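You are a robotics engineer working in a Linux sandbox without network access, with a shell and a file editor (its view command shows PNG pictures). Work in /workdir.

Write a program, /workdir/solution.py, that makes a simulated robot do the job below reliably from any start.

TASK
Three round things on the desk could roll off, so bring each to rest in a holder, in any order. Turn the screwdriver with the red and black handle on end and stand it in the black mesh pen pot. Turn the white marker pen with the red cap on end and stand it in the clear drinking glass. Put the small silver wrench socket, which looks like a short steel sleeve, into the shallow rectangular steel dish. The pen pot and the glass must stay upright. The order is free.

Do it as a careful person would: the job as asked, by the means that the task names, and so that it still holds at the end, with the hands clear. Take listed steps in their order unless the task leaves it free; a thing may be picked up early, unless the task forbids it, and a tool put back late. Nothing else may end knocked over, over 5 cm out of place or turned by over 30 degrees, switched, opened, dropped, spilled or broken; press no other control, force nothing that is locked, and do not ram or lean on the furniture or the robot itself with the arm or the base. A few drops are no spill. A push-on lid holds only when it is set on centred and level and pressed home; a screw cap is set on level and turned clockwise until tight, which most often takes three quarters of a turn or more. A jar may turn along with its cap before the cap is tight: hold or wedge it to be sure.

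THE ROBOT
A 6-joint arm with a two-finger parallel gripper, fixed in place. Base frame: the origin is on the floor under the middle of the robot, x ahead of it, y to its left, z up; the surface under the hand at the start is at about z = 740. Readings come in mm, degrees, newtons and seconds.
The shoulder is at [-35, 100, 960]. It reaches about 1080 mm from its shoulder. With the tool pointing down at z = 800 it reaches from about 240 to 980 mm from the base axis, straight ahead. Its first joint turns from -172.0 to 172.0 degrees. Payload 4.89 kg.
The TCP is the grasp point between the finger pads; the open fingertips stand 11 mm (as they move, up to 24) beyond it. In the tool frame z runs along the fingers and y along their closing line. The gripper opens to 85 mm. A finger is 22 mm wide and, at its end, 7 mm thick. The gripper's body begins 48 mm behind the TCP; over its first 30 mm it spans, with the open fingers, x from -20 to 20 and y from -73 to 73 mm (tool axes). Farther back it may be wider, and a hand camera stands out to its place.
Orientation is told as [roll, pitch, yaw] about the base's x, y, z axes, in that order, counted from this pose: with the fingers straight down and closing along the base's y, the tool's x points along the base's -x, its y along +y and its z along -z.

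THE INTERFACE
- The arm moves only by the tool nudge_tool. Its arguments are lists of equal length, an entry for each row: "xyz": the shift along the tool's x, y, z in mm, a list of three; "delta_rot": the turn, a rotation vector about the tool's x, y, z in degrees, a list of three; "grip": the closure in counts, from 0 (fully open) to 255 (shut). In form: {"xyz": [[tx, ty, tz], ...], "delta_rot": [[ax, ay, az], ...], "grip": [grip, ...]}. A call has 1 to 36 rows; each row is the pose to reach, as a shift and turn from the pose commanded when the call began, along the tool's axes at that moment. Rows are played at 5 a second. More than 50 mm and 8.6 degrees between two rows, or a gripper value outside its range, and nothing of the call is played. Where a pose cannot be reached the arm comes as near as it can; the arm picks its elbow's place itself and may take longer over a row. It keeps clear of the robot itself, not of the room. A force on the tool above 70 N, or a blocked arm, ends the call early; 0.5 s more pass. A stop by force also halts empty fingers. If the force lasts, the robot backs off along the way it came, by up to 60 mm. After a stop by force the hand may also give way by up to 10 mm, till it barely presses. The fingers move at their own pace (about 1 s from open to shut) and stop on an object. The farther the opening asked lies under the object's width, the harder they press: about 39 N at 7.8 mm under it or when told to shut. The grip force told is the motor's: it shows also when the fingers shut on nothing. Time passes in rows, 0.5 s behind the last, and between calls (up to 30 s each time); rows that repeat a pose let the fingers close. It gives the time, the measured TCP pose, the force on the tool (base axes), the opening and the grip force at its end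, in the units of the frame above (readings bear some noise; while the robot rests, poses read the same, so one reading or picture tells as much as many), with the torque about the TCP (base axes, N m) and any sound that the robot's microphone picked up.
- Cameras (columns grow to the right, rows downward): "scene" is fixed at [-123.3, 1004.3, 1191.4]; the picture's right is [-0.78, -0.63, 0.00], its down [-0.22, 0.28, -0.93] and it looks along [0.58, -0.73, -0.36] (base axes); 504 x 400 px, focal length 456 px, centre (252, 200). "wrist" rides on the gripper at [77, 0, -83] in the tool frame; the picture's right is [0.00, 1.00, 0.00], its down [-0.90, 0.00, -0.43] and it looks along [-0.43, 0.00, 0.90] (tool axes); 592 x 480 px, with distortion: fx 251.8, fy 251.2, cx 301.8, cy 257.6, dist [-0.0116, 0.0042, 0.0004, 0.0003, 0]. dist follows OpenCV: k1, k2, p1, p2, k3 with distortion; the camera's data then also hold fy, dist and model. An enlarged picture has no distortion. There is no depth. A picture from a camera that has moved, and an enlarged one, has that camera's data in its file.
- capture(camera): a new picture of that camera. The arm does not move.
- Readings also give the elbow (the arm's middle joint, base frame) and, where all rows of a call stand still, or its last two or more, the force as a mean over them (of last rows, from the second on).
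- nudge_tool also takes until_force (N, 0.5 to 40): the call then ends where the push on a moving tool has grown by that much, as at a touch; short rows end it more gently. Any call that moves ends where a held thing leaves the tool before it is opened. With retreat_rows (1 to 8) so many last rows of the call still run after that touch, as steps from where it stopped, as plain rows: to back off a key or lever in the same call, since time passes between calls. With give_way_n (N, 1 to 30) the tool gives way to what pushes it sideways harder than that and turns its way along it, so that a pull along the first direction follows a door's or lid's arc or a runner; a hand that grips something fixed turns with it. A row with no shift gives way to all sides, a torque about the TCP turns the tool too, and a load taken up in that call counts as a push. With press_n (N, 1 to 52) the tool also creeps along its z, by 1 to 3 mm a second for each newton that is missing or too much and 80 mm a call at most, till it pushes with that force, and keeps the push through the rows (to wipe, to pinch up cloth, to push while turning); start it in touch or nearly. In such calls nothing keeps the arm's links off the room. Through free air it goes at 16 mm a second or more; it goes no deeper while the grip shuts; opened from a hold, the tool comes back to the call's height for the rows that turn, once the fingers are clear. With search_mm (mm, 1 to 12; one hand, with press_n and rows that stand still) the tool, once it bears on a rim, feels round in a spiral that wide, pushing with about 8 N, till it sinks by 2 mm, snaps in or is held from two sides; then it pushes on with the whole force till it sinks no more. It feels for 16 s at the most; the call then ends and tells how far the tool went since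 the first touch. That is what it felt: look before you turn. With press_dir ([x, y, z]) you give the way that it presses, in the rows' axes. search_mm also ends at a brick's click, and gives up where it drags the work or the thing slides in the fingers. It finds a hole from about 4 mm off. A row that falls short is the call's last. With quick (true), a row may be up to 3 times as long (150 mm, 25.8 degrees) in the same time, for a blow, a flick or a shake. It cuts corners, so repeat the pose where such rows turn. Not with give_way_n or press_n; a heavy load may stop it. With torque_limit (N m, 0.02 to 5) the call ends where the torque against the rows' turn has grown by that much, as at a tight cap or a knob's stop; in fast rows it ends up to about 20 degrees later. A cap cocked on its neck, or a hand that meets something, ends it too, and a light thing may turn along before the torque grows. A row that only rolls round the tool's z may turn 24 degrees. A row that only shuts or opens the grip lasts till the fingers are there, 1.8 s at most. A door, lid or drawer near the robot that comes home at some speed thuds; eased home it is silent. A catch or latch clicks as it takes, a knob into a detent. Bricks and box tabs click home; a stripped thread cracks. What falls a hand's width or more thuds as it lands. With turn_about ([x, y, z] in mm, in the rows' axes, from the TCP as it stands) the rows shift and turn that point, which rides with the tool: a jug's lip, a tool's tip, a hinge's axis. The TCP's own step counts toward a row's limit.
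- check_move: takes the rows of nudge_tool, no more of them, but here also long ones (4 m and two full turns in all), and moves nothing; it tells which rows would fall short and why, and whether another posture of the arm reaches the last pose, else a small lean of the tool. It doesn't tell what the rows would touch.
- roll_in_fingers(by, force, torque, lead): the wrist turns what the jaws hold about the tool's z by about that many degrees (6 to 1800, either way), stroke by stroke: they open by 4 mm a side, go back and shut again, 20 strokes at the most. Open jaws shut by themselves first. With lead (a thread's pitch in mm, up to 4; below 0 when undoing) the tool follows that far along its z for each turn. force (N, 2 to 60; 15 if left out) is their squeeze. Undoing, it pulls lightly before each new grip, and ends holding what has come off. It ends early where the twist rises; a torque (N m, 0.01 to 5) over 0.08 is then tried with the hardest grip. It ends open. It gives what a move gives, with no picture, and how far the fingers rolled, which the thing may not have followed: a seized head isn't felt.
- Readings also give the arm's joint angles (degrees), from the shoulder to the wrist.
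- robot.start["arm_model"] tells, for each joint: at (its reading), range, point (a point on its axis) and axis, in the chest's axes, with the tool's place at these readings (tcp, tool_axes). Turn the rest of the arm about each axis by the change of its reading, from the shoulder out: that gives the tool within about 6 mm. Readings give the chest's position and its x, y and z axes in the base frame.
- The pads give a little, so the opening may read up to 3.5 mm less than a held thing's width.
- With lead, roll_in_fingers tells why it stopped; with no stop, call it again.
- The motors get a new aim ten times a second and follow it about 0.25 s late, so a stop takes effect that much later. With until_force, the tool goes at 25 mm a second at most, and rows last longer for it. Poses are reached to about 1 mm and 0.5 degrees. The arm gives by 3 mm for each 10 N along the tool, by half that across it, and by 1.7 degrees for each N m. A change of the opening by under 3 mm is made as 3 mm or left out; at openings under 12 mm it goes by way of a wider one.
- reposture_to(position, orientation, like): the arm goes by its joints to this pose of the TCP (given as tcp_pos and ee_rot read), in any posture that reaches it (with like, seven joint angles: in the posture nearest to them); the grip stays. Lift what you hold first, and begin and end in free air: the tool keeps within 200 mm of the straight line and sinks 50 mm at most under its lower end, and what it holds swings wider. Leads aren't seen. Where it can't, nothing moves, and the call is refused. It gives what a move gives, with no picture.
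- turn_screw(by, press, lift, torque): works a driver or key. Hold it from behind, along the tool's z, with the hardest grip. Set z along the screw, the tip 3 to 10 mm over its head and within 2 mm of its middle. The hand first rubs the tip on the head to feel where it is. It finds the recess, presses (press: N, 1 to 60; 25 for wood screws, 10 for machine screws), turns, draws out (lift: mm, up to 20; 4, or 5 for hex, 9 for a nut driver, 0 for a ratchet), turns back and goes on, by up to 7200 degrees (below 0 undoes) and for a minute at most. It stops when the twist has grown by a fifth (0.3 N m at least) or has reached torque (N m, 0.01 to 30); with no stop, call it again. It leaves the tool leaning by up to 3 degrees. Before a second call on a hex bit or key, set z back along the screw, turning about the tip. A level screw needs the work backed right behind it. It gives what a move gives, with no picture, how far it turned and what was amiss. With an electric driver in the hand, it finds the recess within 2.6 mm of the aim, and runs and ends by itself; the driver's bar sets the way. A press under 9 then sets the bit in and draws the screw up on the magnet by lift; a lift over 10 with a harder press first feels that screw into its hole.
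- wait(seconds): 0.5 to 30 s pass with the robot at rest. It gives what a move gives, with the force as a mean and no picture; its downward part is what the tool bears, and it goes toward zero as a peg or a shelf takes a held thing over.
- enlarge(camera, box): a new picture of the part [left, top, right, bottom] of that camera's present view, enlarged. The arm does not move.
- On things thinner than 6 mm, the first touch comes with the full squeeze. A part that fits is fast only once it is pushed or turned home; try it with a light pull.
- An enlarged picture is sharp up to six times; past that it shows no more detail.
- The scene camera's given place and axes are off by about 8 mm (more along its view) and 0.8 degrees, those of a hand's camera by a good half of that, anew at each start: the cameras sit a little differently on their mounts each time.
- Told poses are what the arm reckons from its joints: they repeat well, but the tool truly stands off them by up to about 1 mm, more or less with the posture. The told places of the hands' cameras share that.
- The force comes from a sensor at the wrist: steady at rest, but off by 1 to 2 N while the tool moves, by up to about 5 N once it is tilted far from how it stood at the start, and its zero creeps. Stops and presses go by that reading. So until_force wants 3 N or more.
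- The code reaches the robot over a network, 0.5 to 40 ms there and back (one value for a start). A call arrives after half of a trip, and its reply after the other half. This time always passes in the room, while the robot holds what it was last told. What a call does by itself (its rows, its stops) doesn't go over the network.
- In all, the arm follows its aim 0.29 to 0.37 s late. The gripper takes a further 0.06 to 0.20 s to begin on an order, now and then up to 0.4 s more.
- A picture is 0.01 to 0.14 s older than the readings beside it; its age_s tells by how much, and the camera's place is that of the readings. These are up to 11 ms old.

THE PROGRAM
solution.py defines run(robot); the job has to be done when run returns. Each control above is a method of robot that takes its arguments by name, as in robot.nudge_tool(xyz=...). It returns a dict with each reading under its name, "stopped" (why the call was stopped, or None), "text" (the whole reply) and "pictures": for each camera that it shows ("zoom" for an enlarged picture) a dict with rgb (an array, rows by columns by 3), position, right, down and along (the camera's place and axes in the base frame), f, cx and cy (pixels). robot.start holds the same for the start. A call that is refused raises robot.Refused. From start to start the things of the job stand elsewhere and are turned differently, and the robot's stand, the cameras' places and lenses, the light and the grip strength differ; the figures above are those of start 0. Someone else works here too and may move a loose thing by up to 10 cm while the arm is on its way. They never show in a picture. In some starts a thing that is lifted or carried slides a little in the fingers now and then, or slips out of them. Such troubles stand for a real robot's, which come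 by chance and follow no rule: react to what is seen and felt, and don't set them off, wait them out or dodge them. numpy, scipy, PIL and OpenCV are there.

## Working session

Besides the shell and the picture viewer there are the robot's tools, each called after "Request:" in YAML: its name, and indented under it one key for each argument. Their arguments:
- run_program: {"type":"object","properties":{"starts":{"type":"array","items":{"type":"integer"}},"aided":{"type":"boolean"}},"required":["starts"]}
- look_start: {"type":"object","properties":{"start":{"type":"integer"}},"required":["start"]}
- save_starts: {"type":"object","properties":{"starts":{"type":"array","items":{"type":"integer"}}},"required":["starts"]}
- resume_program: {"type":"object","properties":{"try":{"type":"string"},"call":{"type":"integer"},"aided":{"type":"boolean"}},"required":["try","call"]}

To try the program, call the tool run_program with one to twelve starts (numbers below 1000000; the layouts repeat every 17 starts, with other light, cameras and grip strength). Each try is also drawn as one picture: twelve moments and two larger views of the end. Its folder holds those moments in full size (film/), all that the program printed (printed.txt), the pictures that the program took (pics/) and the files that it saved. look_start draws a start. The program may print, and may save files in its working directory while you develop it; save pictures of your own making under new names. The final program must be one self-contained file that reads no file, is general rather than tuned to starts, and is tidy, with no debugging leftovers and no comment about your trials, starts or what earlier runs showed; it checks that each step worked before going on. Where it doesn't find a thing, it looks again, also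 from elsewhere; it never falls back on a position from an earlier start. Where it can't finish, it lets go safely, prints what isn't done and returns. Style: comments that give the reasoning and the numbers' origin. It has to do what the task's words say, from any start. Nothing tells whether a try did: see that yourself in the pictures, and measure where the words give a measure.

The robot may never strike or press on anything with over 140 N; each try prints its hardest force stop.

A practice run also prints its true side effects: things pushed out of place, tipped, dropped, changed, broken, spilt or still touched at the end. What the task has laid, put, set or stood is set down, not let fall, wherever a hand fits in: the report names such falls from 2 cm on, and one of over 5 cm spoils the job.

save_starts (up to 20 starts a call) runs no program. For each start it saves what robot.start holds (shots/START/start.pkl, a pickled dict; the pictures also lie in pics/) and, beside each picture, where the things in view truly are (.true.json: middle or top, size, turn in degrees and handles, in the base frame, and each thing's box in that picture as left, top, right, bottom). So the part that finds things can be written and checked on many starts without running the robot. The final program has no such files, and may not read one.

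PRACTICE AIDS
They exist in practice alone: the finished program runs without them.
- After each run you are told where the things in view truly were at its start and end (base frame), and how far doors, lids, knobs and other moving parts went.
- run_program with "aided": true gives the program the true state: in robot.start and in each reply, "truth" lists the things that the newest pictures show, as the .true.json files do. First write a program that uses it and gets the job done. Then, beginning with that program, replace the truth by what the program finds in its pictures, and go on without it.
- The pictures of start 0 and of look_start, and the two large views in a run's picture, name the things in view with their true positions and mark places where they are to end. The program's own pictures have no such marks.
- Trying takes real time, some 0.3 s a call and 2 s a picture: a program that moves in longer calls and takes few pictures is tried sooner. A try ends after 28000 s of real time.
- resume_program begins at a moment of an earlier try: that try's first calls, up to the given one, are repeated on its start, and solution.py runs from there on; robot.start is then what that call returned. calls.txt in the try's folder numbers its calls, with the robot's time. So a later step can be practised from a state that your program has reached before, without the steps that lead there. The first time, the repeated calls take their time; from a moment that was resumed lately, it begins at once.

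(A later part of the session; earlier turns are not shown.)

View /workdir/dev/out.png

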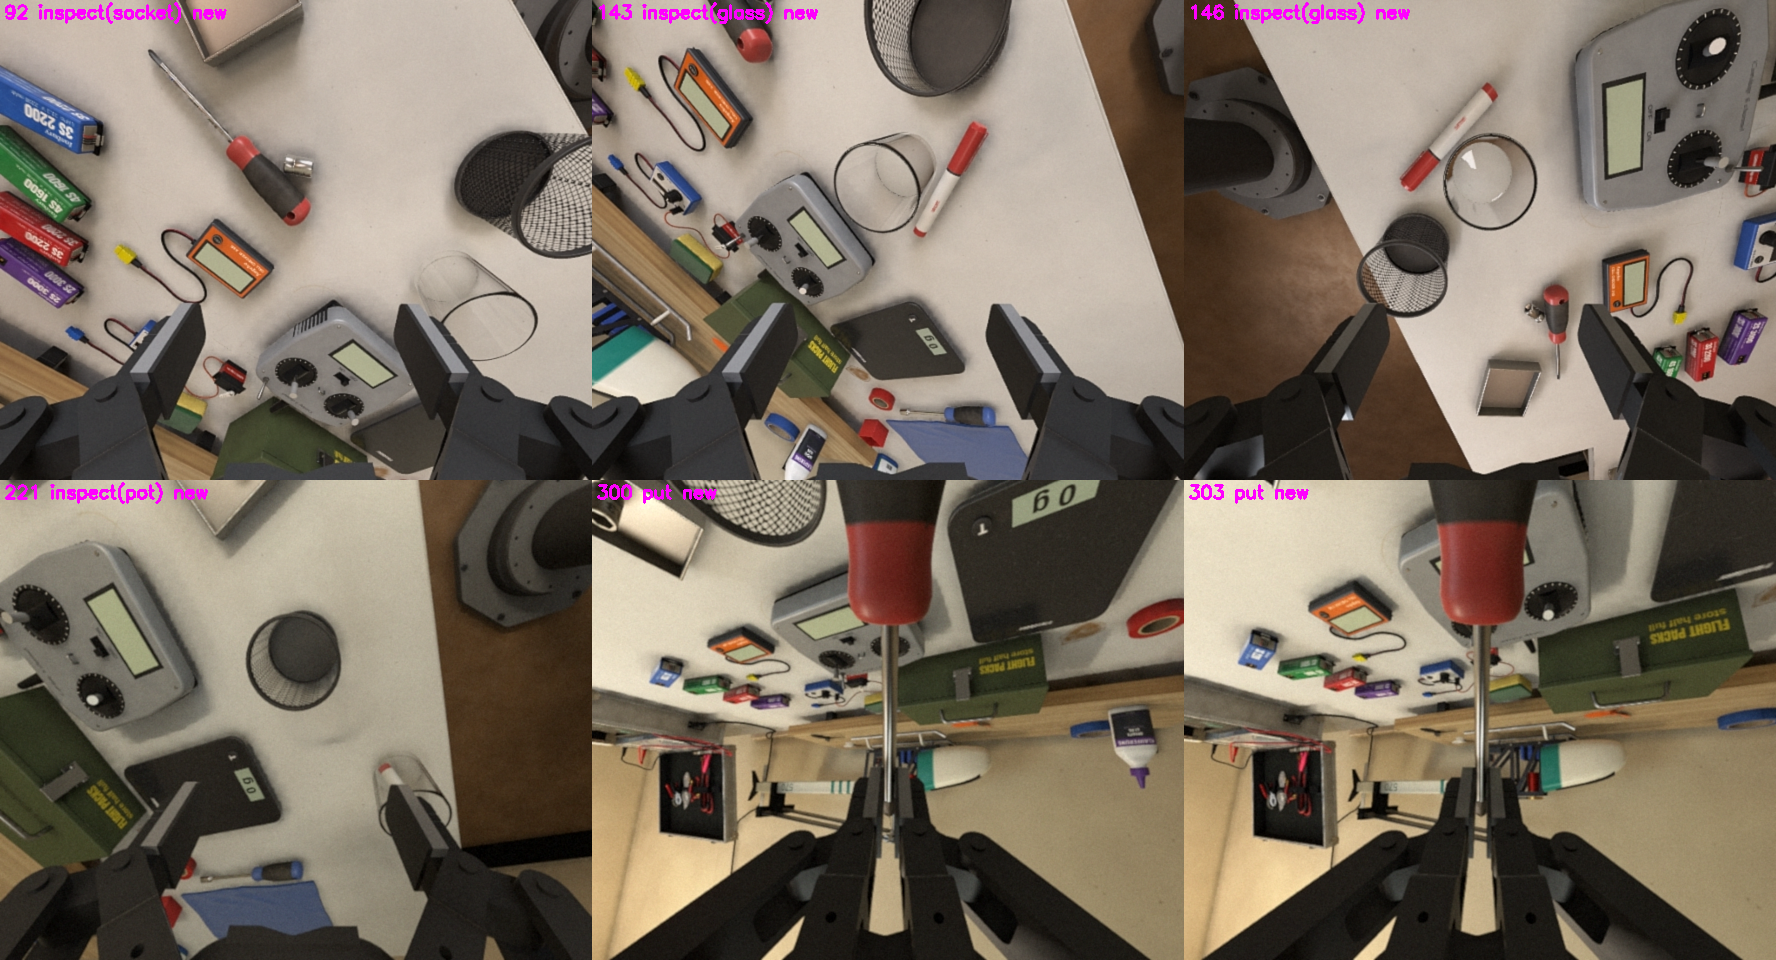

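```bash
cd /workdir && ls && ls src dev runs && wc -l src/*.py && cat dev/build.sh && cat src/10_head.py src/80_job.py
```

```text
dev
pics
runs
shots
solution.py
src
start0
summ.py
dev:
base.py
build.sh
c1.py
cal.pkl
cal.py
cal2.pkl
cal3.pkl
collect.py
common.py
d1.py
d2.pkl
d2.py
d3.py
d4.pkl
d4.py
d5.py
d6.py
data.py
desks.pkl
drop.py
e_edge.py
e_in.py
e_miss.py
e_near.py
e_near2.py
e_s3.pkl
e_s3.py
e_soc.py
e_soc2.py
e_survey.py
ed.py
exp1.py
f1.py
f2.py
f3.py
f4.py
f5.py
f6.py
h1.py
h2.py
hard.py
hooks.py
layouts.pkl
log.py
m1.py
m2.py
m3.py
m4.py
mk_dens.py
mk_soc.py
n.sh
odd.sh
out.png
p1.py
p2.py
r1.pkl
r1.py
src_v1
sweeps.pkl
t_cal.py
t_cal2.py
t_kin.py
t_plan.py
t_tight.py
tmp1.py
topple.py
v1.py
v10.py
v11.py
v12.py
v13.py
v14.py
v15.py
v2.py
v3.py
v4.py
v5.py
v6.py
v7.py
v8.py
v9.py
v_route.py
v_soc.py

runs:
002_start5
003_start5
004_start4
005_start13
005_start3
005_start5
005_start8
006_start16
007_start17
007_start18
007_start19
007_start20
007_start21
007_start22
007_start23
007_start24
007_start25
008_start26
008_start27
008_start28
008_start29
008_start30
008_start31
008_start32
008_start33
009_start0
009_start2
010_start0
010_start13
010_start2
010_start4
011_start0
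011_start2
011_start4
011_start7
012_start0
012_start2
012_start4
012_start7
013_start18
013_start20
013_start23
013_start26
014_start0
014_start1
014_start20
014_start23
014_start5
014_start7
015_start18
015_start23
015_start26
015_start7
016_start40
016_start42
016_start43
016_start44
016_start45
016_start46
016_start47
016_start48
016_start49
016_start50
017_start34
017_start35
017_start36
017_start37
017_start38
017_start39
017_start41
017_start58
017_start60
017_start63
018_start103
018_start104
018_start105
018_start106
018_start107
018_start108
018_start109
018_start110
018_start111
018_start112
019_start113
019_start114
019_start115
019_start116
019_start117
019_start118
019_start119
019_start120
019_start121
019_start122
019_start123
019_start124
020_start120
021_start120
022_start0
022_start1
022_start2
022_start3
022_start4
022_start5
022_start6
022_start7
023_start200
023_start201
023_start202
023_start203
023_start204
023_start205
023_start206
023_start207
023_start208
023_start209
023_start210
023_start211
024_start0
024_start1
024_start3
024_start7
025_start2
025_start4
025_start5
025_start6
025_start8
025_start9

src:
10_head.py
20_arm.py
30_hand.py
40_view.py
50_shapes.py
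60_desk.py
65_hold.py
70_plan.py
80_job.py
   76 src/10_head.py
  130 src/20_arm.py
   42 src/30_hand.py
  144 src/40_view.py
  303 src/50_shapes.py
  125 src/60_desk.py
  116 src/65_hold.py
  229 src/70_plan.py
  324 src/80_job.py
 1489 total
#!/bin/bash
cd /workdir; cat src/*.py > solution.py; [ "$1" = dev ] && cat dev/hooks.py >> solution.py; python -c "import ast;ast.parse(open('solution.py').read())" && wc -l solution.py
"""Put a socket into a dish, stand a marker in a glass and a screwdriver in a pen pot.

The hand camera sweeps the desk; the sweep also tells how the camera sits on its
mount. Each thing is looked at afresh just before it is gripped, each holder just
before it is used, and the result after every release. Hand poses are chosen for
reach and for room, against a model of the hand and a map of the desk.

Units are mm, degrees and newtons; places are in the base frame unless told otherwise.
A pose is a 4 x 4 matrix, and most functions take whole stacks of them.
"""
from contextlib import suppress
from dataclasses import dataclass, replace
from itertools import combinations, permutations, product

import cv2
import numpy as np
from scipy import ndimage
from scipy.optimize import least_squares, minimize
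from scipy.spatial.transform import Rotation

X, Y, UP = np.eye(3)
DESK = 740.0        # height of the desk top, from the robot's description
WORK_CENTRE, WORK_HALF = (550, 400), 600        # a square round the part of the desk that is in reach


class Setback(Exception):
    """A step did not work out, and the job has to be taken up again by looking."""


class DeadEnd(Setback):
    """A setback that trying again at once will not mend."""


# ---------------------------------------------------------------- geometry

def unit(v):
    return v / np.linalg.norm(v, axis=-1, keepdims=True)


def dot(a, b):
    return (a * b).sum(axis=-1)


def distance(a, b):
    return np.linalg.norm(a - b, axis=-1)


def heading(degrees):
    """The level unit vector at this angle from the base's x."""
    return np.array([np.cos(np.radians(degrees)), np.sin(np.radians(degrees)), 0.0])


def pose_of(place, axes=np.eye(3)):
    pose = np.zeros((*np.broadcast_shapes(np.shape(place)[:-1], axes.shape[:-2]), 4, 4))
    pose[..., :3, :3], pose[..., :3, 3], pose[..., 3, 3] = axes, place, 1
    return pose


def place_of(pose):
    return pose[..., :3, 3]


def shift(x=0.0, y=0.0, z=0.0):
    return pose_of([x, y, z])


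def turn(axis, degrees):
    return pose_of(np.zeros(3), Rotation.from_rotvec(np.multiply.outer(degrees, axis), degrees=True).as_matrix())


def carried(pose, balls):
    """Balls (x, y, z, radius), given in the frame of a pose, as seen from outside it."""
    centres = balls[:, :3] @ np.swapaxes(pose[..., :3, :3], -1, -2) + place_of(pose)[..., None, :]
    return np.concatenate([centres, np.broadcast_to(balls[:, 3:], (*centres.shape[:-1], 1))], axis=-1)


# ---------------------------------------------------------------- the job

# Two passes over the desk: (bearing, distance from the shoulder, outward tilt, roll). The
# camera changes sides between them, which is what shows its mount's error.
SWEEP = ([(bearing, 640, 15, 90) for bearing in (5, 25, 45, 65, 85)]
         + [(bearing, 780, -10, -90) for bearing in (75, 55, 35, 15, -5)])
SWEEP_HEIGHT = 270          # the fingers pass over a standing screwdriver


class Job:
    def __init__(self, robot):
        self.robot, self.arm = robot, Arm(robot)
        self.mount, self.desk, self.sweeps = np.zeros(6), None, 0
        self.guesses = {}                       # for each thing, the sightings to follow up first
        self.lengths = {}                       # of the things that have been in the hand
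        self.hold, self.rest = None, None       # while one is held: how, and the hand's pose for laying it down
        self.doubted = {}                       # for each thing, where a last look has lately missed it

    # ---- moving and looking

    def balls(self):
        """The hand and what it holds, in the tool frame."""
        balls = hand_balls(self.arm.opening)
        return np.concatenate([balls, self.hold.balls]) if self.hold else balls

    def travel(self, goal):
        if self.desk is None:
            self.arm.go(goal)
            return
        balls, load = hand_balls(self.arm.opening), None
        if self.hold:
            # A rod may sag by some 6 degrees on the way: a tenth of its reach from the fingers.
            load = self.hold.balls
            load[:, 3] += np.linalg.norm(load[:, :3], axis=1) / 10
            balls = np.concatenate([balls, load])
        self.arm.follow(route(self.desk, self.arm.pose, goal, balls, load))

    def look(self):
        picture = self.robot.capture(camera="wrist")["pictures"]["wrist"]
        return View(picture, self.mount, carried(self.arm.pose, self.balls()))

    def zoom(self, view, sighting):
        """An enlarged picture of the part of the view that is round a sighting."""
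        radius, heights = sighting.shape.radius + 25, {0, *(part.height for part in sighting.shape.parts)}
        ring = [radius * heading(angle) + height * UP for angle in range(0, 360, 30) for height in heights]
        pixels, size = view.pixel(sighting.place + np.array(ring)), view.free.shape[::-1]
        low, high = pixels.min(axis=0).clip(0, size), pixels.max(axis=0).clip(0, size)
        if min(high - low) < 20:
            return view
        picture = self.robot.enlarge(camera="wrist", box=[int(v) for v in (*low, *high)])["pictures"]["zoom"]
        return View(picture, self.mount, view.hidden, view.white)

    def sweep(self):
        """Go over the whole desk and note where each thing seems to be. Each new sweep looks from other places."""
        views, poses, offset = [], [], (0, 10, -6)[self.sweeps % 3]
        self.sweeps += 1
        for bearing, radius, tilt, roll in SWEEP:
            outward = heading(bearing + offset)
            place = SHOULDER * [1, 1, 0] + radius * outward + (DESK + SWEEP_HEIGHT) * UP
            self.travel(aimed(place, unit(outward * np.tan(np.radians(tilt)) - UP), roll))
            views.append(self.look())
            poses.append(self.arm.pose)
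        first = self.desk is None
        if first:
            self.mount = calibrate(views, poses)
            views = [View(view.picture, self.mount, view.hidden) for view in views]
            self.desk = Desk(views)
        grid = Grid(WORK_CENTRE, WORK_HALF, 2.0)
        for name, shapes in SHAPES.items():
            # Only what has been handled may have fallen over.
            found = [guess for shape in (shapes[:1] if first else shapes)
                     for guess in match(shape, views, grid, self.desk.holds(shape, grid.xy), count=3)]
            best = max(found, key=lambda guess: guess.score)
            self.guesses[name] = [guess for guess in found if guess.score >= 0.85 * best.score]
            if first:
                self.desk.things[name] = best
        if first:
            self.desk.carve(views)

    def viewpoint(self, target, tilt, roll):
        """A pose that shows the target in the open part of the picture, beyond the fingers."""
        outward = unit((target - SHOULDER) * [1, 1, 0])
        ray = unit(np.array([-0.15, 0, 1]))
        for back, more in product(range(270, 500, 50), range(0, 41, 8)):
            z = unit(outward * np.tan(np.radians(tilt + more)) - UP)
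            axes = aimed(target - 150 * z, z, roll)[:3, :3]
            pose = pose_of(target - axes @ (CAMERA + back * ray), axes)
            if slack(pose) > 3 and self.desk.room(pose, self.balls()) > 25:
                return pose
        raise Setback("there is no place to look from")

    def inspect(self, name, guess):
        """The best sighting at the guess, or as far from it as the thing may have strayed; and its views.

        It is seen from two sides: half a turn of the camera cancels what is left of its error.
        """
        for _ in range(3):
            wide, close = [], []
            side = 1 if joints(self.arm.pose)[2] > 0 else -1
            for tilt, roll in ((22, 80 * side), (6, -80 * side)):
                self.travel(self.viewpoint(guess.place + guess.shape.walls[0].height / 2 * UP, tilt, roll))
                wide.append(self.look())
                close.append(self.zoom(wide[-1], guess))
            self.notice(wide, name)
            if name in RODS and name in self.lengths and (seen := leaning_rod(name, wide, guess.place)):
                break
            seen = self.desk.search(SHAPES[name], close, guess.place, 15)
            tried, guess = seen if seen.sure else guess, self.desk.search(SHAPES[name], wide, guess.place, 200)
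            if distance(guess.place, tried.place) < 12 or guess.score < max(0.6, seen.score):
                break
        return seen, wide, close

    def note(self, name, sighting):
        self.desk.things[name], self.guesses[name] = sighting, [sighting]

    def notice(self, views, besides):
        """Keep the map up to date with other things that have been moved; the socket is too small to tell so."""
        for name, old in self.desk.things.items():
            if name not in (besides, "socket"):
                new = self.desk.search([old.shape], views, old.place, 120)
                if new.sure and distance(new.place, old.place) > 15:
                    self.note(name, new)

    def find(self, name):
        """Look closely where the thing should be; failing that, sweep the desk again. Gives the views."""
        for attempt in range(3):
            if attempt:
                self.sweep()
            seen = [self.inspect(name, guess) for guess in self.guesses[name]]
            best, *views = max(seen, key=lambda each: each[0].score)
            # Close against something else, a small thing scores a quarter less; the fingers will tell.
            if best.score >= (0.72 if best.shape.small and (attempt or name in self.lengths) else 1):
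                self.note(name, best)
                return views
        raise DeadEnd(f"the {name} was not found")

    # ---- checks

    def misses(self, name, wide):
        """Whether a view shows a thing's place, but not the thing in it."""
        old = self.desk.things[name]
        close = self.zoom(wide, old)
        # The hand's own shade changes the colours in a holder, but not its edges.
        shape = visible_part(old, close, edges_only=bool(self.hold))
        if shape is None:
            return False
        new = self.desk.search([shape], [close], old.place, 20)
        return new.score < 0.7 or distance(new.place, old.place) > 9

    def watch(self, name, wide):
        """Start over if a last look misses a thing, or half shows it elsewhere.

        But not twice at one place: by then a better look has found it there.
        """
        old = self.desk.things[name]
        if distance(old.place, self.doubted.get(name, 0)) > 5:
            new = self.desk.search([old.shape], [wide], old.place, 120)
            if (new.score > 0.7 and distance(new.place, old.place) > 15) or self.misses(name, wide):
                self.doubted[name] = old.place
                raise Setback(f"the {name} was not where it had been")

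    def check_holder(self, task, wide):
        """From the stand-off: follow the holder if it has been moved. To search farther takes an empty hand."""
        old = self.desk.things[task.holder]
        if self.misses(task.holder, wide):
            new = self.desk.search([old.shape], [wide], old.place, 130)
            if not new.sure:
                self.lay_down(task)
                raise Setback(f"the {task.holder} was not where it had been")
            self.note(task.holder, new)
            if distance(new.place, old.place) > 10:
                raise Setback(f"the {task.holder} has been moved")

    def check_hold(self, task, wide):
        """Make sure that the thing is still in the hand, and measure how a rod sits there."""
        pose, old = self.arm.pose, self.hold
        if not old.fits(self.arm.opening):
            raise Setback(f"the {task.thing} slipped out")
        if not task.play:
            view = View(wide.picture, self.mount, carried(pose, hand_balls(self.arm.opening)))
            new, score = seen_hold(old, view, pose)
            if score < 0.6:
                self.lay_down(task)
                raise Setback(f"the {task.thing} was not seen in the hand")
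            self.hold = new
            if distance(place_of(new.foot), place_of(old.foot)) > 8:
                raise Setback(f"the {task.thing} slid in the fingers")

    def is_stowed(self, task):
        """Whether the holder is seen standing, with the thing in it."""
        views = self.find(task.holder)
        if task.thing not in self.lengths or not task.is_in(self.desk.things[task.holder], *views):
            return False
        self.fill(task)
        return True

    def fill(self, task):
        """Put the thing on the map as part of its holder: a rod may lean by 30 degrees to any side."""
        length = self.lengths[task.thing]
        self.desk.filled[task.holder] = [Wall(0, 0, max(10, length / 2 - 15), task.floor + length + 5)]

    # ---- taking and putting

    def take(self, task):
        arm, desk = self.arm, self.desk
        self.find(task.thing)
        desk.filled.pop(task.holder, None)
        grip, rest = plan_grip(desk, task)
        pose = desk.things[task.thing].frame @ grip.hand
        self.travel(desk.above(pose))
        wide = self.look()
        for name in (task.thing, *TALL):
            if distance(desk.things[name].place, place_of(pose)) < 220:
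                self.watch(name, wide)
        self.notice([wide], task.thing)
        arm.set_opening(grip.opening)
        down = arm.feel(pose) <= 4
        if down:
            arm.set_opening(0)
        if not (down and grip.hold.fits(arm.opening)):
            desk.failed.extend(finger_places(pose, grip.opening))
            raise Setback(f"the fingers shut to {arm.opening:.0f} mm, which is not the {task.thing}" if down
                          else f"the fingers met something over the {task.thing}")
        self.hold, self.rest = grip.hold, rest @ grip.hand
        self.lengths[task.thing] = grip.hold.bands[-1][1]
        del desk.things[task.thing]
        arm.go(shift(z=15) @ pose, 5)

    def put(self, task):
        """Stand the held thing in its holder or, if it isn't held so that it can go in, lay it down."""
        arm, desk = self.arm, self.desk
        cost, way = best_release(desk, task, self.hold, arm.pose)
        if cost == np.inf:
            self.lay_down(task)
            raise Setback(f"the {task.thing} could not be held so that it goes into the {task.holder}")

        def pose(stage):
            return releases(task, self.hold, desk.things[task.holder])[way, stage]

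        self.travel(pose(BEFORE))
        wide = self.look()
        self.check_hold(task, wide)
        self.check_holder(task, wide)
        arm.go(pose(OVER), 15)
        wide = self.look()
        self.check_hold(task, wide)
        self.watch(task.holder, wide)
        if arm.feel(pose(INSIDE)) > 4:
            raise Setback(f"the {task.thing} did not pass the rim of the {task.holder}")
        self.watch(task.holder, self.look())
        # Aimed 12 mm under the holder's floor, the thing has to touch down about that much early.
        early = arm.feel(shift(z=-12) @ pose(SEATED), 2)
        if not 2 < early < 24 + task.play or not self.hold.fits(arm.opening):
            raise Setback(f"the {task.thing} did not touch down on the floor of the {task.holder}")
        away = pose(AWAY)
        self.let_go(task)
        self.fill(task)
        arm.go(away, 10)

    def let_go(self, task):
        """Open the fingers, and note where to look for the thing should it be missed."""
        if self.hold:
            middle = carried(self.arm.pose, self.hold.balls)[:, :2].mean(axis=0)
            self.guesses[task.thing] = [Sighting(SHAPES[task.thing][0], np.r_[middle, DESK], 0, 0)]
        self.hold = None
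        self.arm.set_opening(self.arm.opening + SPARE)

    def lay_down(self, task):
        """Lower the held thing by feel onto the desk, where it was taken or is to be taken anew, and let go."""
        sag = max(0, DESK - carried(self.rest, self.hold.balls)[:, 2].min())
        self.travel(shift(z=sag + 30) @ self.rest)
        self.arm.feel(self.rest, 2)
        self.let_go(task)

    def free_hand(self, task):
        """Unless the thing is still held: let go, rise, and open wide so that the camera sees more."""
        if self.hold:
            self.arm.settle()
            if self.hold.fits(self.arm.opening):
                return
        if self.arm.closure == 255:
            self.let_go(task)
        if self.arm.closure:
            self.arm.go(self.desk.above(self.arm.pose))
            self.arm.set_opening(85)

    def stow(self, task):
        """Work until the thing is seen in its holder; failing that, let go safely and give the reason."""
        trouble, puts = "it is not seen there", 0
        for _ in range(14):
            try:
                self.free_hand(task)
                if self.desk is None:
                    self.sweep()
                if self.hold and puts >= 4:
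                    # What keeps going wrong may be the hold itself, so the thing is taken anew.
                    self.lay_down(task)
                    continue
                if not self.hold:
                    if self.is_stowed(task):
                        return None
                    self.take(task)
                    puts = 0
                puts += 1
                self.put(task)
            except (Setback, self.robot.Refused) as setback:
                trouble = str(setback)
                if isinstance(setback, DeadEnd):
                    break
        with suppress(Setback, self.robot.Refused):
            if self.hold:
                self.lay_down(task)
            self.free_hand(task)
        return trouble


def run(robot):
    job = Job(robot)
    # The second round checks that the earlier results still hold, and takes up what is left.
    for _ in range(2):
        troubles = [job.stow(task) for task in TASKS]
    for task, trouble in zip(TASKS, troubles):
        if trouble:
            print(f"Not done: the {task.thing} is not in the {task.holder} ({trouble}).")
```

```bash
cd /workdir && cat src/20_arm.py src/30_hand.py src/40_view.py
```

```text
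# ---------------------------------------------------------------- the arm

# From the robot's arm model: where the first two joint axes cross, how far the wrist
# stands beside the arm's plane, and the lengths from joint to joint and on to the TCP.
SHOULDER = np.array([60.0, 0.0, 960.0])
ASIDE, UPPER_ARM, FOREARM, LINK, TOOL = 134, 425, 392, 100, 242
# Elbow, wrist bend and roll: their ranges, less the ends where the arm is stretched,
# folded onto itself or has two wrist axes in line.
JOINTS_LOW, JOINTS_HIGH = np.array([14, 25, -172]), np.array([145, 155, 172])


def wrist_of(place, z):
    """The wrist's centre, the normal of the arm's plane and the direction of the short wrist link."""
    centre = place - TOOL * z
    x, y, _ = np.moveaxis(centre - SHOULDER, -1, 0)
    swing = np.arctan2(y, x) - np.arcsin(ASIDE / np.maximum(np.hypot(x, y), ASIDE))
    normal = np.stack([-np.sin(swing), np.cos(swing), 0 * swing], axis=-1)
    return centre, normal, unit(np.cross(z, normal))


def joints(pose):
    """The angles of the three joints that limit this job: elbow, wrist bend and roll."""
    x, z = pose[..., :3, 0], pose[..., :3, 2]
    centre, normal, link = wrist_of(place_of(pose), z)
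    span = centre - LINK * link - ASIDE * normal - SHOULDER
    elbow = np.arccos(((dot(span, span) - UPPER_ARM ** 2 - FOREARM ** 2) / (2 * UPPER_ARM * FOREARM)).clip(-1, 1))
    roll = np.arctan2(dot(np.cross(x, link), z), -dot(x, link))
    return np.degrees(np.stack([elbow, np.arccos(dot(z, normal)), roll], axis=-1))


def slack(pose):
    """How far the joints are from their nearest limits; below zero, the pose can't be taken."""
    angles = joints(pose)
    return np.minimum(angles - JOINTS_LOW, JOINTS_HIGH - angles).min(axis=-1)


def aimed(place, z, roll):
    """The pose with the tool along z and the last joint at roll; at 0 the camera is on the arm's side."""
    x = -wrist_of(place, z)[2]
    return pose_of(place, np.stack([x, np.cross(z, x), z], axis=-1)) @ turn(UP, roll)


def between(start, goal, step=30):
    """Poses along a straight line. The roll is taken from the joint, so it never winds past its stop."""
    rolls = joints(np.array([start, goal]))[:, 2]

    def cut(rows):
        share = np.linspace(0, 1, rows + 1)
        mixed = start + share[:, None, None] * (goal - start)
        return aimed(place_of(mixed), unit(mixed[:, :3, 2]), np.interp(share, [0, 1], rolls))

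    # 6.5 degrees a row, where the tool turns fastest, keeps well under the 8.6 allowed.
    fine = Rotation.from_matrix(cut(40)[:, :3, :3])
    swing = 40 * np.degrees((fine[:-1].inv() * fine[1:]).magnitude().max())
    return cut(int(max(np.linalg.norm(place_of(goal - start)) / step, swing / 6.5)) + 1)[1:]


def through(corners, step=30):
    """Poses along straight lines from corner to corner."""
    legs = [between(a, b, step) for a, b in zip(corners, corners[1:]) if not np.allclose(a, b)]
    return np.concatenate(legs or [corners[-1:]])


def raised(pose, height):
    """The pose lifted to at least this height over the desk, and drawn in where that is out of reach."""
    lifted = shift(z=max(0, DESK + height - pose[2, 3])) @ pose
    inward = shift(*unit((SHOULDER - place_of(pose)) * [1, 1, 0]) * 4)
    while lifted[2, 3] > pose[2, 3] and joints(lifted)[0] <= JOINTS_LOW[0]:
        lifted = inward @ lifted
    return lifted


def arm_balls(pose):
    """The wrist housings and the forearm's end as balls; their sizes are from the scene picture."""
    z = pose[..., :3, 2]
    centre, normal, link = wrist_of(place_of(pose), z)
    joint = centre - LINK * link
    centres = np.stack([centre, joint, joint - ASIDE / 2 * normal, joint - ASIDE * normal], axis=-2)
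    return np.concatenate([centres, np.full((*centres.shape[:-1], 1), 62.0)], axis=-1)


class Arm:
    """Moves in absolute poses, on top of the robot's relative rows."""

    def __init__(self, robot):
        self.robot, self.reading, self.closure = robot, robot.start, 0

    @property
    def pose(self):
        axes = Rotation.from_euler("xyz", self.reading["ee_rot"], degrees=True).as_matrix() * [-1, 1, -1]
        return pose_of(self.reading["tcp_pos"], axes)

    @property
    def opening(self):
        return self.reading["grip_width"]

    def play(self, poses, **stops):
        """Go through the poses; gives the reason if the robot stopped on the way."""
        for first in range(0, len(poses), 28):       # under half a turn in one call
            rows = np.linalg.inv(self.pose) @ poses[first:first + 28]
            self.reading = self.robot.nudge_tool(
                xyz=place_of(rows).tolist(), grip=[self.closure] * len(rows),
                delta_rot=Rotation.from_matrix(rows[:, :3, :3]).as_rotvec(degrees=True).tolist(), **stops)
            if self.reading["stopped"]:
                return self.reading["stopped"]
        return None

    def follow(self, poses):
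        stopped = self.play(poses)
        if stopped or np.linalg.norm(place_of(self.pose - poses[-1])) > 10:
            raise Setback(f"a move ended early ({stopped})")

    def go(self, goal, step=30):
        self.follow(between(self.pose, goal, step))

    def feel(self, goal, step=4):
        """Move slowly and stop at a touch, the lightest that the sensor tells; gives the way left to go."""
        self.play(between(self.pose, goal, step), until_force=4)
        return np.linalg.norm(place_of(self.pose - goal))

    def set_opening(self, opening):
        """The table holds openings that were read at these counts."""
        self.closure = int(np.interp(opening, [0, 15.1, 32.5, 48.4, 65.3, 85], [255, 210, 160, 110, 60, 0]))
        self.play(self.pose[None])

    def settle(self):
        """Give the fingers time to shut, should they have lost what they held."""
        self.reading = self.robot.wait(seconds=1)


# ---------------------------------------------------------------- the hand's shape

CAMERA = np.array([77.0, 0.0, -83.0])       # its told place in the tool frame
PADS = 16       # so many of the hand's balls are its finger pads, which may come close to the desk


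def fingertip(opening):
    """How far the fingertips stand beyond the TCP: they swing forward as they shut."""
    return np.interp(opening, [0, 32, 48, 65, 85], [24, 23.5, 21, 17.5, 11])


def pad_corners(opening):
    """Points (x, y, z, 0) round the ends of the pads' inner faces, whose corners are rounded by 4 mm."""
    return np.array([(a * (7 + 4 * np.cos(t)), b * opening / 2, fingertip(opening) - 4 + 4 * np.sin(t), 0)
                     for b in (-1, 1) for a in (-1, 1) for t in np.radians(range(0, 91, 15))])


def finger_places(pose, opening):
    """Where the two fingertips are in plan."""
    return carried(pose, np.array([(0, b * (opening / 2 + 4), fingertip(opening), 0) for b in (-1, 1)]))[..., :2]


def hand_balls(opening):
    """The hand as balls (x, y, z, radius) in the tool frame, the pads first.

    The sizes are the description's, filled in from enlarged pictures of the hand.
    """
    gap, tip = opening / 2, fingertip(opening)
    knuckle = np.array([gap + 24, tip - 46])
    crank = np.array([54 + 0.11 * opening, -62 - 0.3 * opening])
    root, pivot = np.array([gap + 9, tip - 44]), np.array([13.0, -85.0])
    both = (-1, 1)
    balls = [(5 * a, b * (gap + 6), tip - back, 6.5) for back in (6.5, 15, 24, 33) for a in both for b in both]
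    for t in np.linspace(0, 1, 5):
        for (y, z), x, r in ((knuckle + t * (crank - knuckle), 5, 10), (root + t * (pivot - root), 12, 9)):
            balls += [(a * x, b * y, z, r) for a in both for b in both]
    balls += [(0, b * 18, -68, 21) for b in both] + [(0, b * 40, -88, 14) for b in both]
    balls += [(0, 0, z, 39) for z in range(-115, -220, -25)]
    balls += [(-42, 0, -101, 23), (55, 0, -115, 14), (80, 0, -100, 27)]     # rear lug, bracket, camera
    return np.array(balls, float)


# ---------------------------------------------------------------- pictures

class Grid:
    """A patch of the desk seen from straight above: columns along x, rows along y."""

    def __init__(self, centre, half, step):
        self.step = step
        self.corner = np.asarray(centre[:2], float) - half
        span = np.arange(0, 2 * half + step / 2, step)
        self.xy = np.dstack(np.meshgrid(span, span)) + self.corner

    def at(self, height):
        return np.dstack([self.xy, np.full(self.xy.shape[:2], DESK + height)])

    def cell(self, xy):
        """The (row, column) under a place."""
        index = np.rint((np.asarray(xy)[..., :2] - self.corner) / self.step).astype(int)
        return tuple(np.moveaxis(index.clip(0, len(self.xy) - 1), -1, 0)[::-1])


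class View:
    """A picture from the hand camera, in colours that are relative to the desk's."""

    def __init__(self, picture, mount, hidden, white=None):
        """mount: the camera's shift and turn from its told place; hidden: balls in the way."""
        self.picture, self.hidden = picture, hidden
        told = np.column_stack([picture["right"], picture["down"], picture["along"]])
        self.eye = picture["position"] + told @ mount[:3]
        self.axes = told @ Rotation.from_rotvec(mount[3:], degrees=True).as_matrix()
        self.focal = np.array([picture["f"], picture.get("fy", picture["f"])])
        self.centre = np.array([picture["cx"], picture["cy"]])
        self.k1, self.k2 = picture.get("dist", (0, 0))[:2]      # the other terms are under 0.2 px
        rgb = picture["rgb"].astype(np.float32)
        self.free = self.mask(hidden, rgb.shape[:2])
        if white is None:
            # The desk is the brightest large surface in view.
            pixels = rgb[::4, ::4].reshape(-1, 3)
            light = pixels.min(axis=1)
            white = np.median(pixels[light >= 0.85 * np.percentile(light, 95)], axis=0)
        self.white = white
        self.rgb = rgb / np.maximum(white, 1)
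        if "dist" not in picture:
            # An enlarged picture has about two pixels to a grid's cell: finer lines would alias.
            self.rgb = cv2.GaussianBlur(self.rgb, (0, 0), 1)

    def mask(self, balls, shape):
        """1 where no ball covers the picture, with 3 mm to spare."""
        free = np.ones(shape, np.float32)
        angles = np.radians(np.arange(0, 360, 20))[:, None]
        for ball in balls:
            toward, radius = ball[:3] - self.eye, ball[3] + 3
            if toward @ self.axes[:, 2] > radius:
                across = unit(np.cross(toward, self.axes[:, 0]))
                ring = np.cos(angles) * across + np.sin(angles) * unit(np.cross(toward, across))
                contour = ball[:3] + ring * radius / np.sqrt(1 - radius ** 2 / (toward @ toward))
                cv2.fillConvexPoly(free, np.rint(self.pixel(contour)).astype(np.int32), 0)
        return free

    def pixel(self, points):
        return self.lens((points - self.eye) @ self.axes)

    def lens(self, local):
        """The pixel of places that are given in the camera's own frame."""
        flat = (local[..., :2] / np.maximum(local[..., 2:], 1)).clip(-3, 3)
        r2 = (flat ** 2).sum(axis=-1, keepdims=True)
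        return self.centre + self.focal * flat * (1 + self.k1 * r2 + self.k2 * r2 ** 2)

    def sample(self, points):
        """The colours at an array (rows, columns, 3) of places, and where they are in view."""
        u, v = np.moveaxis(self.pixel(points).astype(np.float32), -1, 0)
        return (cv2.remap(self.rgb, u, v, cv2.INTER_LINEAR, borderMode=cv2.BORDER_REPLICATE),
                cv2.remap(self.free, u, v, cv2.INTER_NEAREST))


def common_spots(views):
    """Spots that show in two views, as (view, other view, place in the one, place in the other).

    They are matched in top views, where they look alike from every side.
    """
    sift, spots, pairs = cv2.SIFT_create(1500, contrastThreshold=0.015, enable_precise_upscale=True), [], []
    for view in views:
        along = view.axes[:, 2]
        grid = Grid(view.eye + along * (DESK - view.eye[2]) / along[2], 400, 1.0)
        rgb, seen = view.sample(grid.at(15))
        image = (np.sqrt(rgb.mean(axis=-1) / 1.3).clip(0, 1) * 255).astype(np.uint8)
        keys, looks = sift.detectAndCompute(image, cv2.erode(seen, np.ones((15, 15))).astype(np.uint8))
        spots.append((np.array([[*(grid.corner + key.pt), DESK + 15] for key in keys]), looks))
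    for (i, (here, looks)), (j, (there, others)) in combinations(enumerate(spots), 2):
        if min(len(here), len(there)) > 1:
            near = (np.linalg.norm(here[:, None] - there, axis=-1) < 50).astype(np.uint8)
            for found in cv2.BFMatcher().knnMatch(looks, others, k=2, mask=near):
                if len(found) == 2 and found[0].distance < min(250, 0.7 * found[1].distance):
                    pairs.append((i, j, here[found[0].queryIdx], there[found[0].trainIdx]))
    return pairs


def largest(mask):
    """The largest connected piece of a mask."""
    labels, _ = ndimage.label(mask)
    return labels == 1 + np.bincount(labels.ravel())[1:].argmax()


def extremes(left, right):
    """The top row and the innermost column of each finger, from their pixels (column, row)."""
    return np.array([left[:, 1].min(), right[:, 1].min(), left[:, 0].max(), right[:, 0].min()])


def calibrate(views, poses):
    """The camera's shift and turn from its told place, from pictures taken as told with the hand open.

    The fingertips, which are near, must show where they are: that fixes the shift.
    Two rays to one spot on the desk, which is far, must meet: that fixes the turn.
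    """
    # The fingers are what stays dark while the desk passes behind them.
    dark = np.max([view.rgb.min(axis=-1) for view in views], axis=0) < 0.6
    column, row = views[0].centre.astype(int)
    rows, columns = np.indices(dark.shape)
    window = (np.abs(rows - row - 55) < 55) & (np.abs(columns - column) < 130)
    # Half a pixel goes from a pixel's middle to its upper and inner edges.
    fingers = extremes(*(np.argwhere(largest(dark & window & (side * (columns - column) > 0)))[:, ::-1]
                         - [side / 2, 0.5] for side in (-1, 1)))
    pads = np.mean([(carried(pose, pad_corners(85))[:, :3] - view.eye) @ view.axes
                    for view, pose in zip(views, poses)], axis=0)
    eyes, axes = np.array([view.eye for view in views]), np.array([view.axes for view in views])
    pairs = common_spots(views)
    ends = [np.array([pair[k] for pair in pairs], int) for k in (0, 1)]
    rays = [np.einsum("nji,nj->ni", axes[k], unit(np.reshape([pair[side] for pair in pairs], (-1, 3)) - eyes[k]))
            for side, k in zip((2, 3), ends)]

    def misses(mount, scale):
        twist = Rotation.from_rotvec(mount[3:], degrees=True).as_matrix()
        off = extremes(*np.split(views[0].lens((pads - mount[:3]) @ twist), 2)) - fingers
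        eye = eyes + axes @ mount[:3]
        a, b = (np.einsum("nij,nj->ni", axes[k] @ twist, ray) for k, ray in zip(ends, rays))
        gap = dot(eye[ends[1]] - eye[ends[0]], unit(np.cross(a, b))) / scale
        # False matches get little say; the told place is good to about 5 mm and 0.4 degrees.
        return np.r_[np.sign(gap) * np.sqrt(np.log1p(gap ** 2)) * scale, off * 2, mount[:3] / 5, mount[3:] / 0.4]

    mount = np.zeros(6)
    for scale in (6, 2, 0.7):
        mount = least_squares(misses, mount, args=(scale,), x_scale=[1, 1, 1, 0.1, 0.1, 0.1]).x
    return mount
```

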